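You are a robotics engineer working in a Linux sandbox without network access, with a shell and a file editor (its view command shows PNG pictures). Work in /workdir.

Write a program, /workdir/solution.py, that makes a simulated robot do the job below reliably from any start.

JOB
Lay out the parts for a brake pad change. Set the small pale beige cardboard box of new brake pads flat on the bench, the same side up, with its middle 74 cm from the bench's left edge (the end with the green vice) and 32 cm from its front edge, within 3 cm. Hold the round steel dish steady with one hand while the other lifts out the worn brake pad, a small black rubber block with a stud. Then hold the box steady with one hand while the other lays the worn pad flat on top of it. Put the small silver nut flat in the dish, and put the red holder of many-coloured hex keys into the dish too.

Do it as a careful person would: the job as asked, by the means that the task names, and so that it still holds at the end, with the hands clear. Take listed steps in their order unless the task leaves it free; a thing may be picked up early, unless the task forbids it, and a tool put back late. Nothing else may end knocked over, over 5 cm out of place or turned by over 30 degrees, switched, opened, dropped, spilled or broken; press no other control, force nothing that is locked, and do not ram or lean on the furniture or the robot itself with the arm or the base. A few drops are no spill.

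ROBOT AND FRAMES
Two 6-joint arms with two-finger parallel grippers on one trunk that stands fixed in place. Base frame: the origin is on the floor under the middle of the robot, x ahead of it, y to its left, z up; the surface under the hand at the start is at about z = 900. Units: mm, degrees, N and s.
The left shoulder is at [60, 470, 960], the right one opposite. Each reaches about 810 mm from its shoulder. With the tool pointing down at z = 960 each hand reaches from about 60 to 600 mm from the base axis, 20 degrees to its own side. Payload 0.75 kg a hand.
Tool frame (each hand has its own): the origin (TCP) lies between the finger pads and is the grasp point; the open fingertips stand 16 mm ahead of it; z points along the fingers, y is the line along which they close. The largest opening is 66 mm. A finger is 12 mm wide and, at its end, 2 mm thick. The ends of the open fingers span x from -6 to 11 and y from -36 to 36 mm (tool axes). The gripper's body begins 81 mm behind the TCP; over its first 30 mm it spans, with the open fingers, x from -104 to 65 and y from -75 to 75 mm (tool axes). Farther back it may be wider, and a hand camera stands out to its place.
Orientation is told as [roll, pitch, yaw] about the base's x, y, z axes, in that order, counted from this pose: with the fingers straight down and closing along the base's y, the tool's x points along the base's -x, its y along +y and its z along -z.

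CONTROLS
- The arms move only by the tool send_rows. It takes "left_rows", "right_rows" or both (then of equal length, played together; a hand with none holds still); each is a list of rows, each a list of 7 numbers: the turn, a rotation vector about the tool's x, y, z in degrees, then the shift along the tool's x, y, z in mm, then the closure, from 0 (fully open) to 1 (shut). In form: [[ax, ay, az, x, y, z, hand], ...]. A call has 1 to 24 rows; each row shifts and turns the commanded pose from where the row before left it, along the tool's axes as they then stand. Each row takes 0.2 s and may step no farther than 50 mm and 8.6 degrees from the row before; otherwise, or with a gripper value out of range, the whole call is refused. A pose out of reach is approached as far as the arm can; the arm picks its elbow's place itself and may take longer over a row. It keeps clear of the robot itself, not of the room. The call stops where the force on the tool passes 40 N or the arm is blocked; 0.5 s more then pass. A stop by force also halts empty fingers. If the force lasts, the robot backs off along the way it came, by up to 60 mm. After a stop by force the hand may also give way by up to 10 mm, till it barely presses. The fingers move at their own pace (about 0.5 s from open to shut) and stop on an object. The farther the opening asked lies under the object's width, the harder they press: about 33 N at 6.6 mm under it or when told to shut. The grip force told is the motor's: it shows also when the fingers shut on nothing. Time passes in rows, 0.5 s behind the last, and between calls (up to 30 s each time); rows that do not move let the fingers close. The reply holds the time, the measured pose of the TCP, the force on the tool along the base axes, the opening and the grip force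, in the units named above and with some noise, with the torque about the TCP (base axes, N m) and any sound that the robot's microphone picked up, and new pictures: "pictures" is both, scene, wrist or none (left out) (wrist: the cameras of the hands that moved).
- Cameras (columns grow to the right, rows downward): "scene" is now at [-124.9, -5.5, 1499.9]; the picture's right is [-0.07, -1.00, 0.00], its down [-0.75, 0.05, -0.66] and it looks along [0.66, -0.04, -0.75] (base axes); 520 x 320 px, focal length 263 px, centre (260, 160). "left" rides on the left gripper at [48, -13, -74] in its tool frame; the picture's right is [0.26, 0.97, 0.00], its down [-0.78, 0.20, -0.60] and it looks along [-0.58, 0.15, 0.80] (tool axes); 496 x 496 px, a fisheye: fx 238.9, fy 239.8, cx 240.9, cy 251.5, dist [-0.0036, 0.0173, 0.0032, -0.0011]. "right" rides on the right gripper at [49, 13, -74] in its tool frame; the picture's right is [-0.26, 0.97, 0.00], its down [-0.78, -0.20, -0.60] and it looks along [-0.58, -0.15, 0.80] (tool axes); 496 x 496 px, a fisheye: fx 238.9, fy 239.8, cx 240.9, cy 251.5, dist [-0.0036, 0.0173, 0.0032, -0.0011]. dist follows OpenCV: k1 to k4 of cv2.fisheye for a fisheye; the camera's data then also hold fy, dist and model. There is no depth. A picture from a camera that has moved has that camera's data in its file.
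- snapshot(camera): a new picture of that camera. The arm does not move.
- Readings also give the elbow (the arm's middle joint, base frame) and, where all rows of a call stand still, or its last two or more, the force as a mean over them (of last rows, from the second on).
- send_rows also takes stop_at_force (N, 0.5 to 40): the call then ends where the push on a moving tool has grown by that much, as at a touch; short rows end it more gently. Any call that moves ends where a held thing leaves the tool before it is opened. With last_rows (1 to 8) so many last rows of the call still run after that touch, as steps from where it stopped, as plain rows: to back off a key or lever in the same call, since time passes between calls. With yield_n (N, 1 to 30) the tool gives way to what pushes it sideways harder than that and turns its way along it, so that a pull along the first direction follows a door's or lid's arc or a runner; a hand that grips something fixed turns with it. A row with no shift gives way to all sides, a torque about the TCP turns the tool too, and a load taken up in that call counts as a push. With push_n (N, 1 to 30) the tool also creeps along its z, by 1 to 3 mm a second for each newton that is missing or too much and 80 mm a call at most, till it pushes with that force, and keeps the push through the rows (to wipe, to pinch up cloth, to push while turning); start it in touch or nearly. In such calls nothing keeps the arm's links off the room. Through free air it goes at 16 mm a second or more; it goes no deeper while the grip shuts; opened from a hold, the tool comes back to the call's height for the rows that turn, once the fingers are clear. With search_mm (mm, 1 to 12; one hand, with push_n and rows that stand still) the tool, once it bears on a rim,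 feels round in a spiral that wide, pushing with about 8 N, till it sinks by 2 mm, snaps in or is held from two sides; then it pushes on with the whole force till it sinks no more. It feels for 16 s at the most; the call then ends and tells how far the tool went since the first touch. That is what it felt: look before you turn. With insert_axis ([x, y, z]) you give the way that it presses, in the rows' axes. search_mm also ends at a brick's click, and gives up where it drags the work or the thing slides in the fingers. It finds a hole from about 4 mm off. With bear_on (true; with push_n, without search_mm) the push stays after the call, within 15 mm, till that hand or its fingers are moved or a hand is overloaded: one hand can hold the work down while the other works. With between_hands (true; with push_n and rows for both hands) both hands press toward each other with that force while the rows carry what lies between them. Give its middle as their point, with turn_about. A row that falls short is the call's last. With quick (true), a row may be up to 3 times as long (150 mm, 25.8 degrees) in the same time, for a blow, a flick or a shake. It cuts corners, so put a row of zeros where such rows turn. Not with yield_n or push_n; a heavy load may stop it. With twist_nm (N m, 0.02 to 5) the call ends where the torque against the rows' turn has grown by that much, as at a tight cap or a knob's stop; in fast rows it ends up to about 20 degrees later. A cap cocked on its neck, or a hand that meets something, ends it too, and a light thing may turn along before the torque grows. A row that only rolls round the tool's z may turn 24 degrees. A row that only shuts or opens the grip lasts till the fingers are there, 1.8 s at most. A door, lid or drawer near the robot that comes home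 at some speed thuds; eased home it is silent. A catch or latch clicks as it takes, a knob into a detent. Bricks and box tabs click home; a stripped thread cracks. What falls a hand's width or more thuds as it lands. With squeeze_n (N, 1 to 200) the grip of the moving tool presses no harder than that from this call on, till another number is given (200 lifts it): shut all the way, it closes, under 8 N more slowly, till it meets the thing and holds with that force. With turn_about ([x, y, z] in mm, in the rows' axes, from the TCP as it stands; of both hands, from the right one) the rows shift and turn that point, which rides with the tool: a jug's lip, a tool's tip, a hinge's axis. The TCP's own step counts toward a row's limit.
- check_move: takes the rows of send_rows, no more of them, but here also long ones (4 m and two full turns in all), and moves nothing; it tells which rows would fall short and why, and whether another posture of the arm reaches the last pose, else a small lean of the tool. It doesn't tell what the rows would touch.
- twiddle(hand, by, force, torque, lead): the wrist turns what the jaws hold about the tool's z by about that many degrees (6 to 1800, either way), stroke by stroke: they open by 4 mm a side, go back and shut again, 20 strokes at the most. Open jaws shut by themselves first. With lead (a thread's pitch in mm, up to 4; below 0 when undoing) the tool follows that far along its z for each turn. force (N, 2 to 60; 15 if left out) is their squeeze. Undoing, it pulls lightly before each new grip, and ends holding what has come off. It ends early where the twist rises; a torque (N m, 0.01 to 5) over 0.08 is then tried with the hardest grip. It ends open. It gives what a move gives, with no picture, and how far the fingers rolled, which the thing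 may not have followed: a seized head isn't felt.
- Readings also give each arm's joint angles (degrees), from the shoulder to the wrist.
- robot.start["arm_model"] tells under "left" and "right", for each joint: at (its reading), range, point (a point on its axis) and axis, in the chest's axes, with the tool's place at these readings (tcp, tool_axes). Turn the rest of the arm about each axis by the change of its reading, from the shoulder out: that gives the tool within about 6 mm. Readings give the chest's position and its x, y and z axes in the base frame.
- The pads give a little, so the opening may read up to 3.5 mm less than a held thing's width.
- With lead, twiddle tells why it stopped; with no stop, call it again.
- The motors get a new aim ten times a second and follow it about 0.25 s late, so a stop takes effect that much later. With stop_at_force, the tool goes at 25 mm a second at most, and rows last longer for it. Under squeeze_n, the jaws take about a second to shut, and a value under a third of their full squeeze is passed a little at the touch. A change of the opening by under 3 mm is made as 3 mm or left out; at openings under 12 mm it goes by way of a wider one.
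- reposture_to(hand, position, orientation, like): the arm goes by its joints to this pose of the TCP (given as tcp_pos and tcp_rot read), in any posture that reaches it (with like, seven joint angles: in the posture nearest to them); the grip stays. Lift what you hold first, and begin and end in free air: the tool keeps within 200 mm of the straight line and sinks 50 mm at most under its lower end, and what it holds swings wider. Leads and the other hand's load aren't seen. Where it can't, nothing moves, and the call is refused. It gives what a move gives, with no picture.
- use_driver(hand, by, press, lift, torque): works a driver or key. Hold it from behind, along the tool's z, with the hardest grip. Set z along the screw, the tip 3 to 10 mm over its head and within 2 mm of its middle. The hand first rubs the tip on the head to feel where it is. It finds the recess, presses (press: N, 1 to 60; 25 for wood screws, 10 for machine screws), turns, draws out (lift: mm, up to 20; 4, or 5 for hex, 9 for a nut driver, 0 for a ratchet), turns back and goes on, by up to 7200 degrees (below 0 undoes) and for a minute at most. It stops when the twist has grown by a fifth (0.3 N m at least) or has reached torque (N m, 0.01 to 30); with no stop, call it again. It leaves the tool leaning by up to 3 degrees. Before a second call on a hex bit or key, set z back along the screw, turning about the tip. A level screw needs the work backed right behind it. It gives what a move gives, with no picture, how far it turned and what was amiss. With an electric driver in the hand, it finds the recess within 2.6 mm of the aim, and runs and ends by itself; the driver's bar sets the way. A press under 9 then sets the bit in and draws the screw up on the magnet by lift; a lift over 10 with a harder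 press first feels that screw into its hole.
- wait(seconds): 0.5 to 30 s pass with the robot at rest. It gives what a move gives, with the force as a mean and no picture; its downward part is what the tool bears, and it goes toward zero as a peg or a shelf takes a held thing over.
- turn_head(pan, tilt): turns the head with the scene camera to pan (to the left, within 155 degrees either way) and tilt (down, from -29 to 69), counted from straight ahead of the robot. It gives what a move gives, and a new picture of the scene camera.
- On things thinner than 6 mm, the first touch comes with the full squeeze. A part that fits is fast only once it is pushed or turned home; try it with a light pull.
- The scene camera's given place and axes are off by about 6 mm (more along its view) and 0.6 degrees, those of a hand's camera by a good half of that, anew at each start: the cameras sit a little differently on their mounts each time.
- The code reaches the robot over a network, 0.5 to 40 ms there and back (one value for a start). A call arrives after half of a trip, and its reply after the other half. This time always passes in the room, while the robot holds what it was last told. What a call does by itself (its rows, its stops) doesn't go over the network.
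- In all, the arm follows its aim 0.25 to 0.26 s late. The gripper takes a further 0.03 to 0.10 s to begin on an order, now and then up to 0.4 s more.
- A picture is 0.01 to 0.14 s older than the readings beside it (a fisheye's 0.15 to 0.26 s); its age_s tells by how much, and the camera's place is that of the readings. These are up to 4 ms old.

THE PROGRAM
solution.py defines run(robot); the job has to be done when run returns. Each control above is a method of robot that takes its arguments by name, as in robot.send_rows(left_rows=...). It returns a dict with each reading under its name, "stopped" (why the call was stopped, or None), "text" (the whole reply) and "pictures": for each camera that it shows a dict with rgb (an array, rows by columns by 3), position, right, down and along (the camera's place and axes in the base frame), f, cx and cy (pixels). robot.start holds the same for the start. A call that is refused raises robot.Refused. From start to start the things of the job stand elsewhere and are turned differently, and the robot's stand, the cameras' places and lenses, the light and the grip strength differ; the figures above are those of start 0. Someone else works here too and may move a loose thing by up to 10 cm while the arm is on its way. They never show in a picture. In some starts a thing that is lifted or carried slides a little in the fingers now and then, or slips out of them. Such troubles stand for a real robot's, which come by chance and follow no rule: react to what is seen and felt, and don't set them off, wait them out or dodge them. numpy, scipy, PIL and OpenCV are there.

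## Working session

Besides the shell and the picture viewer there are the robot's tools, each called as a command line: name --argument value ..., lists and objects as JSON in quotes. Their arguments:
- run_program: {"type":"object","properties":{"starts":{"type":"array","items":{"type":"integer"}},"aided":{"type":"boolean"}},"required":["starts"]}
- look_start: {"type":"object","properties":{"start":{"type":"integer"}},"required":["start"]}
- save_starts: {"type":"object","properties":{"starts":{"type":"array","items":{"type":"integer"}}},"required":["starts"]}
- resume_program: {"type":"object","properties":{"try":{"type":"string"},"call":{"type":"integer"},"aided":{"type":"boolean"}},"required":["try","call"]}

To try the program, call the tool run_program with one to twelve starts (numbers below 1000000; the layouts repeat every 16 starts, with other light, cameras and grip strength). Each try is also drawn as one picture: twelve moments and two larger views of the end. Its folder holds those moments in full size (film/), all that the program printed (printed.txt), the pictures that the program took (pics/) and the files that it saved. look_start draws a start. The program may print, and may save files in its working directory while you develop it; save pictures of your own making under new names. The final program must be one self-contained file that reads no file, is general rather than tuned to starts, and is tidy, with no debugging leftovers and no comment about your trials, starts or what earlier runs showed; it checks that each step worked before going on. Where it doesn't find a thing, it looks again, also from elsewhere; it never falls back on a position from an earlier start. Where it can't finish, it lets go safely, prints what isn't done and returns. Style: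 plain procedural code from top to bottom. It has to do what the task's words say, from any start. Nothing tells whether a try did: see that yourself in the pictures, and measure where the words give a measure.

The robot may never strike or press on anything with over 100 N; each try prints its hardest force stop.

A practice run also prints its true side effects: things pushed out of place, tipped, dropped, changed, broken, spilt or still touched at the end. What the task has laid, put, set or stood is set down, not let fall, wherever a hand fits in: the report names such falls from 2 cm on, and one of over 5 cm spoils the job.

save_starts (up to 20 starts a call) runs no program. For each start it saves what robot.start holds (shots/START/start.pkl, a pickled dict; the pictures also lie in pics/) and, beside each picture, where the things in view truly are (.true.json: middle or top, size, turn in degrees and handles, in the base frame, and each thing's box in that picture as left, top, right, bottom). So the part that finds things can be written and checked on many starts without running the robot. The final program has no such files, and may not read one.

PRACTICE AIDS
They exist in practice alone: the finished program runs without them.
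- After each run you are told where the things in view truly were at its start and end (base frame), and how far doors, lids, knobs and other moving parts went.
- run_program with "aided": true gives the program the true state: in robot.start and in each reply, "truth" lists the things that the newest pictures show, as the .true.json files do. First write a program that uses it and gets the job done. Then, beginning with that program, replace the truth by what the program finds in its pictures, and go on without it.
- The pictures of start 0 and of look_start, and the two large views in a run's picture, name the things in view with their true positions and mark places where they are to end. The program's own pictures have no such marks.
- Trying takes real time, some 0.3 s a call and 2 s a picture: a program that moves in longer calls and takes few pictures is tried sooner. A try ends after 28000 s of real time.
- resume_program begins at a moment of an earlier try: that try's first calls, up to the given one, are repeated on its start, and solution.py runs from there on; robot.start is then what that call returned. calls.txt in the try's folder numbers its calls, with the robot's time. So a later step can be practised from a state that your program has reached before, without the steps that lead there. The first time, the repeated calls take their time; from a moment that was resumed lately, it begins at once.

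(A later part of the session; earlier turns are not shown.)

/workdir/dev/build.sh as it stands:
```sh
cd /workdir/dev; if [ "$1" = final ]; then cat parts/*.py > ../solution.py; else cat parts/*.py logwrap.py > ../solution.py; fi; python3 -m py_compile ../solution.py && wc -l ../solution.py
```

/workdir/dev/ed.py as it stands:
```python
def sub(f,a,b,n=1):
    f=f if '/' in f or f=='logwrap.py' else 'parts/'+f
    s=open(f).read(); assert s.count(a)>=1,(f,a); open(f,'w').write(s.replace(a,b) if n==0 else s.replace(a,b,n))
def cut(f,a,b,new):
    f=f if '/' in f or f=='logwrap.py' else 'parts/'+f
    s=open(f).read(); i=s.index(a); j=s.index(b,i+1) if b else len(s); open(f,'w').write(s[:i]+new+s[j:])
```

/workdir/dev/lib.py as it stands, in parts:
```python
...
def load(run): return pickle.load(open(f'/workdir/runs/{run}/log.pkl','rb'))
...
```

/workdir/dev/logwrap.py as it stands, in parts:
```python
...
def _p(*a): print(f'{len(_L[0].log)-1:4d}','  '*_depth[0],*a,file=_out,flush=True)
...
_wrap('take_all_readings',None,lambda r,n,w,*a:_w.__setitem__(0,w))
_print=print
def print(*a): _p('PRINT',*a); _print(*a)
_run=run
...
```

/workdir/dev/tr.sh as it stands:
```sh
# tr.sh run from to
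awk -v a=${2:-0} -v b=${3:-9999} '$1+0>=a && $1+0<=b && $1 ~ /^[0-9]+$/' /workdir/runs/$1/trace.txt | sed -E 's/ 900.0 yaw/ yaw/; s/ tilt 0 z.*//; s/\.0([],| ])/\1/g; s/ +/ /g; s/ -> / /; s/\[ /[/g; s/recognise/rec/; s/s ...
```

run_program --starts '[1,2,3,4,6,7,8,9]' --aided true

```text
start 1: the program crashed; ended at 0 s after 0 calls; force stops 0; side effects: none; picture: runs/013_start1/film.png
truly, at the start (base frame, mm): brake pad box middle [407.0, 255.0, 916.0], turned -90.0 degrees; service bench top top [680.0, -100.0, 900.0], turned -90.0 degrees; steel parts dish middle [420.0, -20.0, 921.0], turned -90.0 degrees; worn brake block middle [430.0, -20.0, 919.0], turned -90.0 degrees; nut middle [279.0, 145.0, 904.0], turned 128.0 degrees; hex key set middle [496.0, -186.0, 914.0], turned 106.0 degrees; small sprocket middle [580.0, 430.0, 901.0], turned -90.0 degrees
truly, at the end (base frame, mm): brake pad box middle [407.0, 255.0, 916.0], turned -90.0 degrees; service bench top top [680.0, -100.0, 900.0], turned -90.0 degrees; steel parts dish middle [420.0, -20.0, 921.0], turned -90.0 degrees; worn brake block middle [430.0, -20.0, 919.0], turned -90.0 degrees; nut middle [279.0, 145.0, 904.0], turned 128.0 degrees; hex key set middle [496.0, -186.0, 914.0], turned 106.0 degrees; small sprocket middle [580.0, 430.0, 901.0], turned -90.0 degrees
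Traceback (most recent call last):
  File "solution.py", line 1426, in run
    try: _run(L)
         ~~~~^^^
  File "solution.py", line 1328, in run
    survey(w)
    ~~~~~~^^^
  File "solution.py", line 1374, in g
    if pre: _p(name,pre(*a,**k)); _depth[0]+=1
            ~~^^^^^^^^^^^^^^^^^^
  File "solution.py", line 1347, in _p
    def _p(*a): print(f'{len(_L[0].log)-1:4d}','  '*_depth[0],*a,file=_out,flush=True)
                ~~~~~^^^^^^^^^^^^^^^^^^^^^^^^^^^^^^^^^^^^^^^^^^^^^^^^^^^^^^^^^^^^^^^^^
TypeError: print() got an unexpected keyword argument 'file'

During handling of the above exception, another exception occurred:

Traceback (most recent call last):
  File "solution.py", line 1427, in run
    except Exception as e: _p(_tb.format_exc()); print('CRASH',repr(e)[:100])
                           ~~^^^^^^^^^^^^^^^^^^
  File "solution.py", line 1347, in _p
    def _p(*a): print(f'{len(_L[0].log)-1:4d}','  '*_depth[0],*a,file=_out,flush=True)
                ~~~~~^^^^^^^^^^^^^^^^^^^^^^^^^^^^^^^^^^^^^^^^^^^^^^^^^^^^^^^^^^^^^^^^^
TypeError: print() got an unexpected keyword argument 'file'

start 2: the program crashed; ended at 0 s after 0 calls; force stops 0; side effects: none; picture: runs/013_start2/film.png
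truly, at the start (base frame, mm): brake pad box middle [416.0, 183.0, 916.0], turned -90.0 degrees; service bench top top [680.0, -100.0, 900.0], turned -90.0 degrees; steel parts dish middle [420.0, -20.0, 921.0], turned -90.0 degrees; worn brake block middle [430.0, -20.0, 919.0], turned -90.0 degrees; nut middle [318.0, 112.0, 904.0], turned -26.0 degrees; hex key set middle [502.0, -174.0, 914.0], turned 36.0 degrees
truly, at the end (base frame, mm): brake pad box middle [416.0, 183.0, 916.0], turned -90.0 degrees; service bench top top [680.0, -100.0, 900.0], turned -90.0 degrees; steel parts dish middle [420.0, -20.0, 921.0], turned -90.0 degrees; worn brake block middle [430.0, -20.0, 919.0], turned -90.0 degrees; nut middle [318.0, 112.0, 904.0], turned -26.0 degrees; hex key set middle [502.0, -174.0, 914.0], turned 36.0 degrees
Traceback (most recent call last):
  File "solution.py", line 1426, in run
    try: _run(L)
         ~~~~^^^
  File "solution.py", line 1328, in run
    survey(w)
    ~~~~~~^^^
  File "solution.py", line 1374, in g
    if pre: _p(name,pre(*a,**k)); _depth[0]+=1
            ~~^^^^^^^^^^^^^^^^^^
  File "solution.py", line 1347, in _p
    def _p(*a): print(f'{len(_L[0].log)-1:4d}','  '*_depth[0],*a,file=_out,flush=True)
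                ~~~~~^^^^^^^^^^^^^^^^^^^^^^^^^^^^^^^^^^^^^^^^^^^^^^^^^^^^^^^^^^^^^^^^^
TypeError: print() got an unexpected keyword argument 'file'

During handling of the above exception, another exception occurred:

Traceback (most recent call last):
  File "solution.py", line 1427, in run
    except Exception as e: _p(_tb.format_exc()); print('CRASH',repr(e)[:100])
                           ~~^^^^^^^^^^^^^^^^^^
  File "solution.py", line 1347, in _p
    def _p(*a): print(f'{len(_L[0].log)-1:4d}','  '*_depth[0],*a,file=_out,flush=True)
                ~~~~~^^^^^^^^^^^^^^^^^^^^^^^^^^^^^^^^^^^^^^^^^^^^^^^^^^^^^^^^^^^^^^^^^
TypeError: print() got an unexpected keyword argument 'file'

start 3: the program crashed; ended at 0 s after 0 calls; force stops 0; side effects: none; picture: runs/013_start3/film.png
truly, at the start (base frame, mm): brake pad box middle [433.0, 306.0, 916.0], turned -90.0 degrees; service bench top top [680.0, -100.0, 900.0], turned -90.0 degrees; steel parts dish middle [420.0, -20.0, 921.0], turned -90.0 degrees; worn brake block middle [430.0, -20.0, 919.0], turned -90.0 degrees; nut middle [294.0, 96.0, 904.0], turned 53.0 degrees; hex key set middle [510.0, -130.0, 914.0], turned 0.0 degrees
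truly, at the end (base frame, mm): brake pad box middle [433.0, 306.0, 916.0], turned -90.0 degrees; service bench top top [680.0, -100.0, 900.0], turned -90.0 degrees; steel parts dish middle [420.0, -20.0, 921.0], turned -90.0 degrees; worn brake block middle [430.0, -20.0, 919.0], turned -90.0 degrees; nut middle [294.0, 96.0, 904.0], turned 53.0 degrees; hex key set middle [510.0, -130.0, 914.0], turned 0.0 degrees
Traceback (most recent call last):
  File "solution.py", line 1426, in run
    try: _run(L)
         ~~~~^^^
  File "solution.py", line 1328, in run
    survey(w)
    ~~~~~~^^^
  File "solution.py", line 1374, in g
    if pre: _p(name,pre(*a,**k)); _depth[0]+=1
            ~~^^^^^^^^^^^^^^^^^^
  File "solution.py", line 1347, in _p
    def _p(*a): print(f'{len(_L[0].log)-1:4d}','  '*_depth[0],*a,file=_out,flush=True)
                ~~~~~^^^^^^^^^^^^^^^^^^^^^^^^^^^^^^^^^^^^^^^^^^^^^^^^^^^^^^^^^^^^^^^^^
TypeError: print() got an unexpected keyword argument 'file'

During handling of the above exception, another exception occurred:

Traceback (most recent call last):
  File "solution.py", line 1427, in run
    except Exception as e: _p(_tb.format_exc()); print('CRASH',repr(e)[:100])
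                           ~~^^^^^^^^^^^^^^^^^^
  File "solution.py", line 1347, in _p
    def _p(*a): print(f'{len(_L[0].log)-1:4d}','  '*_depth[0],*a,file=_out,flush=True)
                ~~~~~^^^^^^^^^^^^^^^^^^^^^^^^^^^^^^^^^^^^^^^^^^^^^^^^^^^^^^^^^^^^^^^^^
TypeError: print() got an unexpected keyword argument 'file'

start 4: the program crashed; ended at 0 s after 0 calls; force stops 0; side effects: none; picture: runs/013_start4/film.png
truly, at the start (base frame, mm): brake pad box middle [486.0, 219.0, 916.0], turned -90.0 degrees; service bench top top [680.0, -100.0, 900.0], turned -90.0 degrees; steel parts dish middle [420.0, -20.0, 921.0], turned -90.0 degrees; worn brake block middle [430.0, -20.0, 919.0], turned -90.0 degrees; nut middle [312.0, 210.0, 904.0], turned 53.0 degrees; hex key set middle [510.0, -174.0, 914.0], turned -65.0 degrees; small sprocket middle [580.0, 430.0, 901.0], turned -90.0 degrees; sponge middle [350.0, -500.0, 916.0]
truly, at the end (base frame, mm): brake pad box middle [486.0, 219.0, 916.0], turned -90.0 degrees; service bench top top [680.0, -100.0, 900.0], turned -90.0 degrees; steel parts dish middle [420.0, -20.0, 921.0], turned -90.0 degrees; worn brake block middle [430.0, -20.0, 919.0], turned -90.0 degrees; nut middle [312.0, 210.0, 904.0], turned 53.0 degrees; hex key set middle [510.0, -174.0, 914.0], turned -65.0 degrees; small sprocket middle [580.0, 430.0, 901.0], turned -90.0 degrees; sponge middle [350.0, -500.0, 916.0]
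Traceback (most recent call last):
  File "solution.py", line 1426, in run
    try: _run(L)
         ~~~~^^^
  File "solution.py", line 1328, in run
    survey(w)
    ~~~~~~^^^
  File "solution.py", line 1374, in g
    if pre: _p(name,pre(*a,**k)); _depth[0]+=1
            ~~^^^^^^^^^^^^^^^^^^
  File "solution.py", line 1347, in _p
    def _p(*a): print(f'{len(_L[0].log)-1:4d}','  '*_depth[0],*a,file=_out,flush=True)
                ~~~~~^^^^^^^^^^^^^^^^^^^^^^^^^^^^^^^^^^^^^^^^^^^^^^^^^^^^^^^^^^^^^^^^^
TypeError: print() got an unexpected keyword argument 'file'

During handling of the above exception, another exception occurred:

Traceback (most recent call last):
  File "solution.py", line 1427, in run
    except Exception as e: _p(_tb.format_exc()); print('CRASH',repr(e)[:100])
                           ~~^^^^^^^^^^^^^^^^^^
  File "solution.py", line 1347, in _p
    def _p(*a): print(f'{len(_L[0].log)-1:4d}','  '*_depth[0],*a,file=_out,flush=True)
                ~~~~~^^^^^^^^^^^^^^^^^^^^^^^^^^^^^^^^^^^^^^^^^^^^^^^^^^^^^^^^^^^^^^^^^
TypeError: print() got an unexpected keyword argument 'file'

start 6: the program crashed; ended at 0 s after 0 calls; force stops 0; side effects: none; picture: runs/013_start6/film.png
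truly, at the start (base frame, mm): brake pad box middle [414.0, 165.0, 916.0], turned -90.0 degrees; service bench top top [680.0, -100.0, 900.0], turned -90.0 degrees; steel parts dish middle [420.0, -20.0, 921.0], turned -90.0 degrees; worn brake block middle [430.0, -20.0, 919.0], turned -90.0 degrees; nut middle [311.0, 150.0, 904.0], turned 141.0 degrees; hex key set middle [495.0, -208.0, 914.0], turned -16.0 degrees; sponge middle [350.0, -500.0, 916.0]
truly, at the end (base frame, mm): brake pad box middle [414.0, 165.0, 916.0], turned -90.0 degrees; service bench top top [680.0, -100.0, 900.0], turned -90.0 degrees; steel parts dish middle [420.0, -20.0, 921.0], turned -90.0 degrees; worn brake block middle [430.0, -20.0, 919.0], turned -90.0 degrees; nut middle [311.0, 150.0, 904.0], turned 141.0 degrees; hex key set middle [495.0, -208.0, 914.0], turned -16.0 degrees; sponge middle [350.0, -500.0, 916.0]
Traceback (most recent call last):
  File "solution.py", line 1426, in run
    try: _run(L)
         ~~~~^^^
  File "solution.py", line 1328, in run
    survey(w)
    ~~~~~~^^^
  File "solution.py", line 1374, in g
    if pre: _p(name,pre(*a,**k)); _depth[0]+=1
            ~~^^^^^^^^^^^^^^^^^^
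  File "solution.py", line 1347, in _p
    def _p(*a): print(f'{len(_L[0].log)-1:4d}','  '*_depth[0],*a,file=_out,flush=True)
                ~~~~~^^^^^^^^^^^^^^^^^^^^^^^^^^^^^^^^^^^^^^^^^^^^^^^^^^^^^^^^^^^^^^^^^
TypeError: print() got an unexpected keyword argument 'file'

During handling of the above exception, another exception occurred:

Traceback (most recent call last):
  File "solution.py", line 1427, in run
    except Exception as e: _p(_tb.format_exc()); print('CRASH',repr(e)[:100])
                           ~~^^^^^^^^^^^^^^^^^^
  File "solution.py", line 1347, in _p
    def _p(*a): print(f'{len(_L[0].log)-1:4d}','  '*_depth[0],*a,file=_out,flush=True)
                ~~~~~^^^^^^^^^^^^^^^^^^^^^^^^^^^^^^^^^^^^^^^^^^^^^^^^^^^^^^^^^^^^^^^^^
TypeError: print() got an unexpected keyword argument 'file'

start 7: the program crashed; ended at 0 s after 0 calls; force stops 0; side effects: none; picture: runs/013_start7/film.png
truly, at the start (base frame, mm): brake pad box middle [418.0, 176.0, 916.0], turned -90.0 degrees; service bench top top [680.0, -100.0, 900.0], turned -90.0 degrees; steel parts dish middle [420.0, -20.0, 921.0], turned -90.0 degrees; worn brake block middle [430.0, -20.0, 919.0], turned -90.0 degrees; nut middle [368.0, 80.0, 904.0], turned 116.0 degrees; hex key set middle [511.0, -218.0, 914.0], turned 58.0 degrees
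truly, at the end (base frame, mm): brake pad box middle [418.0, 176.0, 916.0], turned -90.0 degrees; service bench top top [680.0, -100.0, 900.0], turned -90.0 degrees; steel parts dish middle [420.0, -20.0, 921.0], turned -90.0 degrees; worn brake block middle [430.0, -20.0, 919.0], turned -90.0 degrees; nut middle [368.0, 80.0, 904.0], turned 116.0 degrees; hex key set middle [511.0, -218.0, 914.0], turned 58.0 degrees
Traceback (most recent call last):
  File "solution.py", line 1426, in run
    try: _run(L)
         ~~~~^^^
  File "solution.py", line 1328, in run
    survey(w)
    ~~~~~~^^^
  File "solution.py", line 1374, in g
    if pre: _p(name,pre(*a,**k)); _depth[0]+=1
            ~~^^^^^^^^^^^^^^^^^^
  File "solution.py", line 1347, in _p
    def _p(*a): print(f'{len(_L[0].log)-1:4d}','  '*_depth[0],*a,file=_out,flush=True)
                ~~~~~^^^^^^^^^^^^^^^^^^^^^^^^^^^^^^^^^^^^^^^^^^^^^^^^^^^^^^^^^^^^^^^^^
TypeError: print() got an unexpected keyword argument 'file'

During handling of the above exception, another exception occurred:

Traceback (most recent call last):
  File "solution.py", line 1427, in run
    except Exception as e: _p(_tb.format_exc()); print('CRASH',repr(e)[:100])
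                           ~~^^^^^^^^^^^^^^^^^^
  File "solution.py", line 1347, in _p
    def _p(*a): print(f'{len(_L[0].log)-1:4d}','  '*_depth[0],*a,file=_out,flush=True)
                ~~~~~^^^^^^^^^^^^^^^^^^^^^^^^^^^^^^^^^^^^^^^^^^^^^^^^^^^^^^^^^^^^^^^^^
TypeError: print() got an unexpected keyword argument 'file'

start 8: the program crashed; ended at 0 s after 0 calls; force stops 0; side effects: none; picture: runs/013_start8/film.png
truly, at the start (base frame, mm): brake pad box middle [482.0, 218.0, 916.0], turned -90.0 degrees; service bench top top [680.0, -200.0, 900.0], turned -90.0 degrees; steel parts dish middle [420.0, -120.0, 921.0], turned -90.0 degrees; worn brake block middle [430.0, -120.0, 919.0], turned -90.0 degrees; nut middle [382.0, 19.0, 904.0], turned 32.0 degrees; hex key set middle [543.0, -199.0, 914.0], turned -99.0 degrees
truly, at the end (base frame, mm): brake pad box middle [482.0, 218.0, 916.0], turned -90.0 degrees; service bench top top [680.0, -200.0, 900.0], turned -90.0 degrees; steel parts dish middle [420.0, -120.0, 921.0], turned -90.0 degrees; worn brake block middle [430.0, -120.0, 919.0], turned -90.0 degrees; nut middle [382.0, 19.0, 904.0], turned 32.0 degrees; hex key set middle [543.0, -199.0, 914.0], turned -99.0 degrees
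Traceback (most recent call last):
  File "solution.py", line 1426, in run
    try: _run(L)
         ~~~~^^^
  File "solution.py", line 1328, in run
    survey(w)
    ~~~~~~^^^
  File "solution.py", line 1374, in g
    if pre: _p(name,pre(*a,**k)); _depth[0]+=1
            ~~^^^^^^^^^^^^^^^^^^
  File "solution.py", line 1347, in _p
    def _p(*a): print(f'{len(_L[0].log)-1:4d}','  '*_depth[0],*a,file=_out,flush=True)
                ~~~~~^^^^^^^^^^^^^^^^^^^^^^^^^^^^^^^^^^^^^^^^^^^^^^^^^^^^^^^^^^^^^^^^^
TypeError: print() got an unexpected keyword argument 'file'

During handling of the above exception, another exception occurred:

Traceback (most recent call last):
  File "solution.py", line 1427, in run
    except Exception as e: _p(_tb.format_exc()); print('CRASH',repr(e)[:100])
                           ~~^^^^^^^^^^^^^^^^^^
  File "solution.py", line 1347, in _p
    def _p(*a): print(f'{len(_L[0].log)-1:4d}','  '*_depth[0],*a,file=_out,flush=True)
                ~~~~~^^^^^^^^^^^^^^^^^^^^^^^^^^^^^^^^^^^^^^^^^^^^^^^^^^^^^^^^^^^^^^^^^
TypeError: print() got an unexpected keyword argument 'file'

start 9: the program crashed; ended at 0 s after 0 calls; force stops 0; side effects: none; picture: runs/013_start9/film.png
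truly, at the start (base frame, mm): brake pad box middle [411.0, 129.0, 916.0], turned -90.0 degrees; service bench top top [680.0, -100.0, 900.0], turned -90.0 degrees; steel parts dish middle [420.0, -20.0, 921.0], turned -90.0 degrees; worn brake block middle [430.0, -20.0, 919.0], turned -90.0 degrees; nut middle [337.0, 190.0, 904.0], turned -145.0 degrees; hex key set middle [501.0, -251.0, 914.0], turned 131.0 degrees; sponge middle [350.0, -500.0, 916.0]
truly, at the end (base frame, mm): brake pad box middle [411.0, 129.0, 916.0], turned -90.0 degrees; service bench top top [680.0, -100.0, 900.0], turned -90.0 degrees; steel parts dish middle [420.0, -20.0, 921.0], turned -90.0 degrees; worn brake block middle [430.0, -20.0, 919.0], turned -90.0 degrees; nut middle [337.0, 190.0, 904.0], turned -145.0 degrees; hex key set middle [501.0, -251.0, 914.0], turned 131.0 degrees; sponge middle [350.0, -500.0, 916.0]
Traceback (most recent call last):
  File "solution.py", line 1426, in run
    try: _run(L)
         ~~~~^^^
  File "solution.py", line 1328, in run
    survey(w)
    ~~~~~~^^^
  File "solution.py", line 1374, in g
    if pre: _p(name,pre(*a,**k)); _depth[0]+=1
            ~~^^^^^^^^^^^^^^^^^^
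  File "solution.py", line 1347, in _p
    def _p(*a): print(f'{len(_L[0].log)-1:4d}','  '*_depth[0],*a,file=_out,flush=True)
                ~~~~~^^^^^^^^^^^^^^^^^^^^^^^^^^^^^^^^^^^^^^^^^^^^^^^^^^^^^^^^^^^^^^^^^
TypeError: print() got an unexpected keyword argument 'file'

During handling of the above exception, another exception occurred:

Traceback (most recent call last):
  File "solution.py", line 1427, in run
    except Exception as e: _p(_tb.format_exc()); print('CRASH',repr(e)[:100])
                           ~~^^^^^^^^^^^^^^^^^^
  File "solution.py", line 1347, in _p
    def _p(*a): print(f'{len(_L[0].log)-1:4d}','  '*_depth[0],*a,file=_out,flush=True)
                ~~~~~^^^^^^^^^^^^^^^^^^^^^^^^^^^^^^^^^^^^^^^^^^^^^^^^^^^^^^^^^^^^^^^^^
TypeError: print() got an unexpected keyword argument 'file'
```

```bash
cd /workdir/dev; python3 - <<'E'
from ed import *
sub('logwrap.py',"def _p(*a): print(","_print=print\ndef _p(*a): _print(")
sub('logwrap.py',"_print=print\ndef print(*a)","def print(*a)")
E
sh build.sh; python3 -m pyflakes ../solution.py 2>&1 | head; cat > smoke.py <<'E'
import pickle,os,runpy
os.chdir('/tmp')
L=pickle.load(open('/workdir/runs/011_start0/log.pkl','rb'))
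class R:
    start=L[0][2]
    class Refused(Exception): pass
    n=0
    def __getattr__(s,name):
        def f(**k):
            R.n+=1
            assert L[R.n][0]==name,(R.n,L[R.n][0],name)
            return L[R.n][2]
        return f
runpy.run_path('/workdir/solution.py')['run'](R())
E
python3 smoke.py; tail -22 /tmp/trace.txt | cut -c1-170
```

```text
1431 ../solution.py
python3.13: No module named pyflakes
CRASH AssertionError((37, 'wait', 'send_rows'))
  File "/workdir/solution.py", line 1377, in g
    try: r=f(*a,**k)
           ~^^^^^^^^
  File "/workdir/solution.py", line 1172, in close_in
    return drive(w, hand, [raised(T, -2.5 if kind in ("pad", "nut") else 0)], 4, touching=True)
  File "/workdir/solution.py", line 1415, in drive
    r=_drive(w,h,path,*a,**k)
  File "/workdir/solution.py", line 1377, in g
    try: r=f(*a,**k)
           ~^^^^^^^^
  File "/workdir/solution.py", line 259, in drive
    done = send(w, hand, commands[1:] + commands[-1:] * 3)
  File "/workdir/solution.py", line 218, in send
    reply = w.robot.send_rows(**{hand.name + "_rows": rows}, **options)
  File "/workdir/solution.py", line 1355, in g
    r=f(**kw); s.log.append((n,kw,r))
  File "/workdir/dev/smoke.py", line 11, in f
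    assert L[R.n][0]==name,(R.n,L[R.n][0],name)
           ^^^^^^^^^^^^^^^
AssertionError: (37, 'wait', 'send_rows')

  36  PRINT CRASH AssertionError((37, 'wait', 'send_rows'))
```

run_program --starts '[1,2]' --aided true

```text
start 1: the program ran to its end; ended at 409 s after 202 calls; force stops 1, the hardest at 40 N; side effects: none; picture: runs/014_start1/film.png
truly, at the start (base frame, mm): brake pad box middle [407.0, 255.0, 916.0], turned -90.0 degrees; service bench top top [680.0, -100.0, 900.0], turned -90.0 degrees; steel parts dish middle [420.0, -20.0, 921.0], turned -90.0 degrees; worn brake block middle [430.0, -20.0, 919.0], turned -90.0 degrees; nut middle [279.0, 145.0, 904.0], turned 128.0 degrees; hex key set middle [496.0, -186.0, 914.0], turned 106.0 degrees; small sprocket middle [580.0, 430.0, 901.0], turned -90.0 degrees
truly, at the end (base frame, mm): brake pad box middle [557.0, 65.0, 916.0], turned -84.0 degrees; service bench top top [680.0, -100.0, 900.0], turned -90.0 degrees; steel parts dish middle [416.0, -19.0, 921.0], turned -94.0 degrees; worn brake block middle [567.0, 43.0, 937.0], turned -120.0 degrees; nut middle [439.0, -55.0, 918.0], turned 120.0 degrees; hex key set middle [418.0, -17.0, 928.0], turned 6.0 degrees; sponge middle [350.0, -500.0, 916.0]; bolt middle [350.0, -600.0, 909.0], turned -90.0 degrees; measuring cup middle [740.0, 180.0, 925.0], turned -90.0 degrees; inflator chuck middle [577.0, -386.0, 911.0], turned 90.0 degrees; battery charger middle [788.0, 40.0, 924.0], turned -90.0 degrees; axle nut spanner middle [573.0, -514.0, 903.0], turned -28.0 degrees; spare drill battery middle [812.0, 40.0, 969.0], turned -90.0 degrees; tyre lever middle [771.0, -90.0, 905.0], turned -15.0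 degrees; gauge zero key middle [675.0, -427.0, 1087.0], slid to -0.0 (shut 0.0, open 2.0); cleaner time dial middle [733.0, 300.0, 943.0], turned to -50.0 degrees (shut -50.0, open 50.0)
truly, parts that move: vice jaw slides from 0 (shut) to 70 (open) mm: 44 at the start, 44 to 44 on the way, 44 at the end; vice handle turns from 0 (shut) to 6300 (open) degrees: 3960 at the start, 3960 to 3960 on the way, 3960 at the end; cleaner start key slides from 0 (shut) to 2 (open) mm: -0 at the start, -0 to -0 on the way, -0 at the end; cleaner time dial turns from -50 (shut) to 50 (open) degrees: -50 at the start, -50 to -50 on the way, -50 at the end; cleaner lid turns from 0 (shut) to 100 (open) degrees: -0 at the start, -0 to -0 on the way, -0 at the end; gauge zero key slides from 0 (shut) to 2 (open) mm: -0 at the start, -0 to -0 on the way, -0 at the end; inflator minus key slides from 0 (shut) to 2 (open) mm: -0 at the start, -0 to -0 on the way, -0 at the end; inflator start key slides from 0 (shut) to 2 (open) mm: -0 at the start, -0 to -0 on the way, -0 at the end
The box cannot be lowered to its place.
The keys slipped out of the right hand.
CRASH TypeError('<lambda>() takes 4 positional arguments but 5 were given')

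start 2: the program ran to its end; ended at 346 s after 167 calls; force stops 0; side effects: none; picture: runs/014_start2/film.png
truly, at the start (base frame, mm): brake pad box middle [416.0, 183.0, 916.0], turned -90.0 degrees; service bench top top [680.0, -100.0, 900.0], turned -90.0 degrees; steel parts dish middle [420.0, -20.0, 921.0], turned -90.0 degrees; worn brake block middle [430.0, -20.0, 919.0], turned -90.0 degrees; nut middle [318.0, 112.0, 904.0], turned -26.0 degrees; hex key set middle [502.0, -174.0, 914.0], turned 36.0 degrees
truly, at the end (base frame, mm): brake pad box middle [554.0, 55.0, 916.0], turned -78.0 degrees; service bench top top [680.0, -100.0, 900.0], turned -90.0 degrees; steel parts dish middle [420.0, -20.0, 921.0], turned -91.0 degrees; worn brake block middle [563.0, 31.0, 937.0], turned -120.0 degrees; nut middle [440.0, -54.0, 918.0], turned -23.0 degrees; hex key set middle [417.0, -18.0, 928.0], turned 9.0 degrees; sponge middle [350.0, -500.0, 916.0]; bolt middle [350.0, -600.0, 909.0], turned -90.0 degrees; measuring cup middle [740.0, 180.0, 925.0], turned -90.0 degrees; inflator chuck middle [577.0, -386.0, 911.0], turned 90.0 degrees; axle nut spanner middle [573.0, -514.0, 903.0], turned -28.0 degrees; battery charger middle [788.0, 40.0, 924.0], turned -90.0 degrees; spare drill battery middle [812.0, 40.0, 969.0], turned -90.0 degrees; tyre lever middle [771.0, -90.0, 905.0], turned -15.0 degrees; gauge zero key middle [675.0, -427.0, 1087.0], slid to -0.0 (shut 0.0, open 2.0); cleaner time dial middle [733.0, 300.0, 943.0], turned to -50.0 degrees (shut -50.0, open 50.0)
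truly, parts that move: gauge zero key slides from 0 (shut) to 2 (open) mm: -0 at the start, -0 to -0 on the way, -0 at the end; vice jaw slides from 0 (shut) to 70 (open) mm: 44 at the start, 44 to 44 on the way, 44 at the end; cleaner time dial turns from -50 (shut) to 50 (open) degrees: -50 at the start, -50 to -50 on the way, -50 at the end; cleaner start key slides from 0 (shut) to 2 (open) mm: -0 at the start, -0 to -0 on the way, -0 at the end; inflator start key slides from 0 (shut) to 2 (open) mm: -0 at the start, -0 to -0 on the way, -0 at the end; inflator plus key slides from 0 (shut) to 2 (open) mm: -0 at the start, -0 to -0 on the way, -0 at the end; inflator minus key slides from 0 (shut) to 2 (open) mm: -0 at the start, -0 to -0 on the way, -0 at the end; spare drill battery release button slides from 0 (shut) to 3 (open) mm: -0 at the start, -0 to -0 on the way, -0 at the end
CRASH TypeError('<lambda>() takes 4 positional arguments but 5 were given')
```

```bash
cd /workdir/dev; W=140 sh tr.sh 014_start1 27 400; tail -14 ../runs/014_start1/trace.txt | cut -c1-150
```

```text
 27 map_bench 2 7 (44s)
 27 find_edge [179.8 -243.7] 
 27 find_edge [89.8 802.3] 
 27 find dish [77. 40. 40.] dish 413.6 -19.8 yaw 0 | true [420, -20] yaw -90.0
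 27 find box [69. 38. 33.] box 403.9 252.1 yaw 88.9 | true [407, 255] yaw -90.0
 27 find keys [81. 31. 26.] keys 491.7 -186.8 yaw 106.1 | true [496, -186] yaw 106.0
 27 find pad [94. 94. 94.] pad 415.6 -20.9 914 yaw 90.2 | true [430, -20] yaw -90.0
 27 find nut [90. 60. 49.] nut 274.3 144.6 yaw 0 | true [279, 145] yaw 128.0
 27 survey goal [549. 59.9 900. ] (77s)
 27 lies_right ('box', False) 
 27 plan_grip 
 27 close_in box left cost 3.9 [403.9 252.1 913.9] az -91 tilt 40 tw -91 offset 0 open 66
 30 look left off [-2.7 -0.5 2.8] [1.3 -1.7 -0.2] tip [399.1 242.8 988.5] 
 30 rec 0.96 box 403 252.8 yaw 90 | true [407, 255] yaw -90.0
 31 settle 1 calls miss [-0.1 -0.3 -0.6] stretch 384 
 33 look left off [-2.6 -0.9 3. ] [1.4 -1.7 -0.3] tip [402.9 252.1 945.3] 
 33 rec 0.96 box 402.9 253.1 yaw 89.6 | true [407, 255] yaw -90.0
 34 settle 1 calls miss [-1. -0.6 -0.1] stretch 374 
 35 drive touch miss [-1.4 -0.5 -0.6] F [-5.6, 2.3, 3.8] 
 36 open left 0: 48.8 force 17.5 
 36 set_down box
 36 carry [549. 59.9 913.9] az -85 tilt 40 tw -85
 36 low_legs [(22, 18)] 
 37 settle 1 calls miss [-2.5 0.2 -3.1] stretch 380 
 39 carry width 48.8 tip [548.7 59.9 934.3] 
 41 look left NL off [-2.6 -0.9 3. ] [1.4 -1.7 -0.3] tip [548.8 59.7 934.3] 
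 47 settle FAILED 6 calls miss [0.1 -1.6 7.3] stretch 567 
 47 carry [549. 59.9 913.9] az -85 tilt 40 tw -85
 47 low_legs [(3, 18)] 
 47 settle 0 calls miss [0. 0. 0.8] stretch 567 
 48 carry width 48.8 tip [549.6 56.9 933.8] 
 50 look left NL off [-2.6 -0.9 3. ] [1.4 -1.7 -0.3] tip [549.5 56.9 933.9] 
 56 settle FAILED 6 calls miss [-0.2 -1.2 7.4] stretch 566 
 56 carry [549. 59.9 913.9] az -85 tilt 40 tw -85
 56 low_legs [(3, 18)] 
 56 settle 0 calls miss [0. 0. 0.7] stretch 566 
 57 carry width 48.8 tip [549.7 58. 933.7] 
 59 look left NL off [-2.6 -0.9 3. ] [1.4 -1.7 -0.3] tip [549.7 58. 933.8] 
 65 settle FAILED 6 calls miss [1.3 -1.3 7.2] stretch 566 
 65 PRINT The box cannot be lowered to its place.
 66 let_go left box
 67 open left 66: 65.5 force 0 
 68 let_go right -
 68 free_hands 3 
 68 search box
 71 look left off [-0.9 6. -2.6] [0.1 1.7 -0.2] tip [450.5 68.2 1033.1] 
 71 find box [95. 95. 51.] box 552.6 64.8 yaw 95.4 | true [557, 65] yaw -84.0
 71 lies_right ('box', True) 
 71 plan_grip (4s)
 71 close_in dish left cost 14.2 [413.6 49.2 931. ] az -90 tilt 22 tw -0 offset open 34.0
 73 open left 34: 33.5 force 0.1 
 75 look left off [-1.3 5.8 0. ] [-0.6 1.7 -0.1] tip [414.6 50.2 992.9] 
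 75 rec 0.60 dish 414.4 -20 yaw 0 | true [420, -20] yaw -90.0
 76 settle 1 calls miss [0.9 -0.2 0.4] stretch 531 
 78 look left off [-0.7 5.5 -0.2] [-0.5 2.2 -0.4] tip [415.7 48.7 955.9] 
 78 rec 0.57 dish 415.3 -19.4 yaw 0 | true [420, -20] yaw -90.0
 79 settle 1 calls miss [-0.3 -0.3 -0.2] stretch 524 
 80 drive touch miss [-0.6 -0.6 -1.2] F [2.5, -2.5, 6.2] 
 81 open left 0: 3.9 force 7.1 
 81 close_in pad right cost 52.1 [417.3 -34.5 916.9] az 90 tilt 32 tw -270 offset 14 open 30
 83 open right 30: 30 force 0 
 85 look right off [-1.2 -2.9 5.1] [-1. -2.4 1.2] tip [423.4 -34.6 975.9] 
 85 rec 0.90 pad 412.2 -18.7 914 yaw 85.1 | true [425, -19] yaw -94 tilt 2 z [915, 927] 
 86 settle 1 calls miss [0.3 0.7 0.1] stretch 500 
 88 look right NL off [-1.2 -2.9 5.1] [-1. -2.4 1.2] tip [411.1 -32. 937.6] 
 88 rec 0.96 pad 412.4 -12.4 914 yaw 86.4 | true [425, -19] yaw -94 tilt 2 z [915, 927] 
 89 settle 1 calls miss [0.5 -0.8 -0.2] stretch 500 
 90 drive touch miss [0.6 0.7 3.6] F [-7.1, -7.7, 5.5] 
 91 open right 0: 10.9 force 22.7 
 91 carry [406.3 -150.1 920.9] az 50 tilt 32 tw 50
 91 low_legs [(12, 58)] 
 92 settle 1 calls miss [0.9 0.2 1.2] stretch 513 
 94 carry width 10.9 tip [401.5 -145.5 960.5] 
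 94 let_go left dish
 95 open left 34: 33.9 force 0.1 
 96 close_in box left cost 0.7 [548.8 104.6 914. ] az -85 tilt 41 tw -85 offset open 66.0
 98 open left 66: 65.9 force 0.1 
 100 look left off [-4. 2.5 1.5] [1.2 -0.6 -0.1] tip [545.4 101.2 983.5] 
 100 rec 0.98 box 552 64.2 yaw 95.5 | true [557, 65] yaw -84.0
 101 settle 1 calls miss [0.2 0.8 -0.8] stretch 548 
 103 look left off [-2.5 2.1 2. ] [1.7 -0.7 -0.3] tip [549.6 104.3 945.4] 
 103 rec 0.99 box 552.6 63.8 yaw 95.2 | true [557, 65] yaw -84.0
 104 settle 1 calls miss [0.2 -0.3 0.2] stretch 542 
 105 drive touch miss [-0.5 0.6 -1.9] F [-4.8, 2.2, 2.6] 
 106 open left 0: 49.1 force 11.1 
 106 set_down pad
 106 carry [547. 36.8 937.6] az 60 tilt 44 tw 60
 106 low_legs [(21, 58)] 
 106 settle 0 calls miss [0. 0. 1.8] stretch 403 
 107 carry width 10.9 tip [547. 37.3 962.5] 
 109 look right off [-1.1 -5.1 3.6] [-1.7 -0.6 1.5] tip [546.7 35. 960.8] 
 109 rec 0.82 box 552.2 65.2 yaw 96 | true [557, 65] yaw -84.0
 110 !! STOP send_rows stopped in row 5 (right hand): the force on the tool passed its limit at 40 N (the readings are from after the stop);
 110 settle 1 calls miss [0.5 -1. 2.1] stretch 581 
 113 settle 3 calls miss [1.3 0.1 2.5] stretch 580 
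 114 drive touch miss [1.5 1.1 5.7] F [-7.9, -6.7, 4] 
 114 let_go right pad
 115 open right 28: 28.1 force 0.1 
 116 let_go left box
 117 open left 66: 65.9 force 0.1 
 118 let_go right -
 118 free_hands 2 
 118 relocate pad
 119 open right 66: 65.9 force 0.1 
 121 look right off [-1.6 -6.3 3.7] [-1.9 -0.8 1.3] tip [548.2 39.3 994.3] 
 121 rec 0.87 pad 555.5 48.6 932 yaw 59.4 | true [567, 43] yaw -120.0
 121 lies_right ('pad', np.True_) 
 121 lies_right ('nut', False) 
 121 plan_grip 
 121 close_in nut left cost 2.8 [274.3 144.6 902.5] az -60 tilt 30 tw -60 offset 0 open 36
 124 open left 36: 35.9 force 0 
 126 look left off [0.4 6.2 -2.7] [0.4 1.2 -0.6] tip [277.2 150.5 957. ] 
 126 rec 0.43 no nut 274.3 144.6 yaw 0 | true [317, 183] yaw 132.0
 126 find nut [99. 31. 28.] nut 313.8 182.7 yaw -0 | true [317, 183] yaw 132.0
 126 close_in False (3s)
 127 plan_grip 
 127 close_in nut left cost 2.8 [313.8 182.7 902.5] az -45 tilt 30 tw -45 offset 0 open 36
 130 look left off [0. 5.5 -3.2] [-0.2 1.5 -0.7] tip [313.5 182. 957.7] 
 130 rec 0.97 nut 313.3 182.5 yaw 0 | true [317, 183] yaw 132.0
 131 settle 1 calls miss [0.4 -0.1 1.1] stretch 317 
 133 look left off [0.3 6.1 -3.2] [-0.2 1.4 -0.7] tip [314. 183.2 922.9] 
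 133 rec 0.91 nut 313.3 182.9 yaw -0 | true [317, 183] yaw 132.0
 135 settle 2 calls miss [0.2 -0.6 -0.1] stretch 309 
 136 drive touch miss [0.3 -0.8 2.9] F [-2.9, -1.4, 15.3] 
 137 open left 0: 15.2 force 23 
 137 set_down nut
 137 carry [435.8 -54.9 916.5] az -60 tilt 30 tw -60
 137 low_legs [(11, 18), (14, 58)] 
 138 settle 1 calls miss [-1. -2.1 0.3] stretch 315 
 140 settle 1 calls miss [-0.3 -0.5 2. ] stretch 434 
 141 carry width 15.2 tip [436.1 -55.1 960. ] 
 143 look left off [0.5 6. -1.7] [1. 1.1 -0.1] tip [436.1 -55.7 961.5] 
 143 rec 0.21 no dish 415.3 -19.4 yaw 0 | true [416, -19] yaw -94.0
 143 find dish [47. 45. 31.] None 
 145 settle 2 calls miss [-0.1 0.5 -1.9] stretch 571 
 146 settle 1 calls miss [-0.9 0. -0.5] stretch 563 
 147 drive touch miss [0.2 -1.6 4.6] F [4.1, -4.7, 10.5] 
 147 let_go left nut
 148 open left 33: 33.5 force 0.2 
 149 let_go left -
 149 let_go right -
 149 relocate nut
 150 open left 66: 65.9 force 0.1 
 152 look left off [0.2 6.7 -2.1] [0.9 1.1 -0.2] tip [435.5 -56. 978.2] 
 152 rec 1.00 nut 435.4 -54.7 914 yaw -0 | true [439, -55] yaw 120.0
 152 lies_right ('nut', True) 
 152 lies_right ('keys', False) 
 152 plan_grip 
 152 close_in keys right cost 3.9 [493.9 -194.5 910.5] az 106 tilt 20 tw -254 offset 8 open 58
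 156 open right 58: 58.1 force 0 
 158 look right off [-4.2 -0.7 4.8] [0. -2.9 0.1] tip [496.7 -187. 977.2] 
 158 rec 0.84 keys 490.4 -183.1 yaw 106.4 | true [496, -186] yaw 106.0
 160 settle 2 calls miss [-0.5 0.7 0.2] stretch 533 
 162 look right off [-3.9 -0.7 4.3] [-0. -3.2 0.2] tip [492.5 -189.9 941.8] 
 162 rec 0.61 keys 491.3 -183.1 yaw 108.1 | true [496, -186] yaw 106.0
 163 settle 1 calls miss [-0.2 0.5 0.8] stretch 527 
 164 drive touch miss [-0.6 1.1 -1. ] F [3.9, 2.7, 6.2] 
 165 open right 0: 35.5 force 22.7 
 165 set_down keys
 165 carry [407.3 -20.1 924.5] az 5 tilt 20 tw 5
 165 low_legs [(9, 18), (14, 58)] 
 166 settle 1 calls miss [0.4 -0.3 -2. ] stretch 531 
 168 !! STOP send_rows stopped in row 6 (right hand): the held thing left the tool; the commanded pose is now the measured one
 168 PRINT The keys slipped out of the right hand.
 168 let_go right keys
 169 open right 52: 52.3 force 0 
 170 let_go left -
 170 let_go right -
 170 relocate keys
 171 open right 66: 65.9 force 0 
 173 look right off [-4.8 -2.2 3. ] [-2.6 -1.5 -0.3] tip [506.3 -102.5 1004.7] 
 173 rec 0.90 keys 510.5 -96.6 yaw 70.5 | true [514, -98] yaw 70.0
 173 lies_right ('keys', False) 
 173 lies_right ('keys', False) 
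 173 plan_grip 
 173 close_in keys right cost 5.3 [507.8 -104.1 910.9] az 71 tilt 25 tw 71 offset 8 open 58
 175 open right 58: 58.1 force 0.1 
 177 look right off [-4. -3.5 3.6] [-2.2 -1.7 0.6] tip [504. -99.7 980.1] 
 177 rec 0.85 keys 510.5 -95.9 yaw 71 | true [514, -98] yaw 70.0
 179 settle 2 calls miss [-0.2 0.4 -2.3] stretch 537 
 181 look right off [-3. -2.9 2.8] [-1.7 -1.9 1. ] tip [508.9 -102.5 939.3] 
 181 rec 0.78 keys 510.7 -98.8 yaw 68.6 | true [514, -98] yaw 70.0
 182 settle 1 calls miss [0.1 -0.3 0.7] stretch 524 
 183 drive touch miss [0.1 -0.2 0.5] F [3.7, 2.5, 6.4] 
 184 open right 0: 35.9 force 22.9 
 184 set_down keys
 184 carry [407.3 -20.1 924.9] az 5 tilt 25 tw 5
 184 low_legs [(14, 58)] 
 185 settle 1 calls miss [0.1 -0.4 -1.8] stretch 543 
 187 carry width 35.9 tip [407.4 -18.7 967.2] 
 189 look right off [-5.1 -4.7 -2.9] [-1.6 2.8 0.3] tip [404. -20.6 961.2] 
 189 rec 0.87 dish 411.4 -18.7 yaw 0 | true [416, -19] yaw -94.0
 190 settle 1 calls miss [-1.1 0.6 -0.5] stretch 546 
 192 settle 2 calls miss [-0.4 0.1 -0.9] stretch 539 
 193 drive touch miss [1.1 1.5 4.8] F [2.8, 8.3, 10.7] 
 193 let_go right keys
 194 open right 52: 51.5 force 0.2 
 195 let_go left -
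 195 let_go right -
 195 relocate keys
 196 open right 66: 65.5 force 0 
 198 look right off [-4.4 -4.6 -3.7] [-1.2 3. 0.5] tip [406.5 -21. 983.7] 
 198 rec 0.83 keys 416.4 -17.2 914 yaw 6.2 | true [418, -17] yaw 6.0
 198 lies_right ('keys', True) 
 198 inspect 
 202 look left off [-1.3 5.9 -1.3] [0.6 1.4 -0. ] tip [455.7 48.5 1020.5] 
 202 rec 0.10 no dish 411.4 -18.7 yaw 0 | true [416, -19] yaw -94.0
 202 find dish [31. 28. 26.] None 
 202 rec 0.92 box 552.1 64.4 yaw 95.8 | true [557, 65] yaw -84.0
 202 rec 0.61 keys 412.6 -21.9 914 yaw -0.1 | true [418, -17] yaw 6.0
 202 rec 0.87 pad 555.3 46.8 932 yaw 55.2 | true [567, 43] yaw -120.0
 202 rec 0.03 no nut 431.6 -53.9 914 yaw 0 | true [439, -55] yaw 120.0
 202 find nut [42. 41. 39.] None (3s)
 202 Traceback (most recent call last):
 202 PRINT CRASH TypeError('<lambda>() takes 4 positional arguments but 5 were given')
  File "solution.py", line 1330, in run
    undone = undone[1:] or inspect(w)
                           ~~~~~~~^^^
  File "solution.py", line 1377, in g
    try: r=f(*a,**k)
           ~^^^^^^^^
  File "solution.py", line 1316, in inspect
    return [kind for kind in STEPS if not lies_right(w, kind, 6)]
                                          ~~~~~~~~~~^^^^^^^^^^^^
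  File "solution.py", line 1381, in g
    s=post(r,len(_L[0].log)-n,*a,**k); t=_time.process_time()-t
TypeError: <lambda>() takes 4 positional arguments but 5 were given

 202  PRINT CRASH TypeError('<lambda>() takes 4 positional arguments but 5 were given')
```

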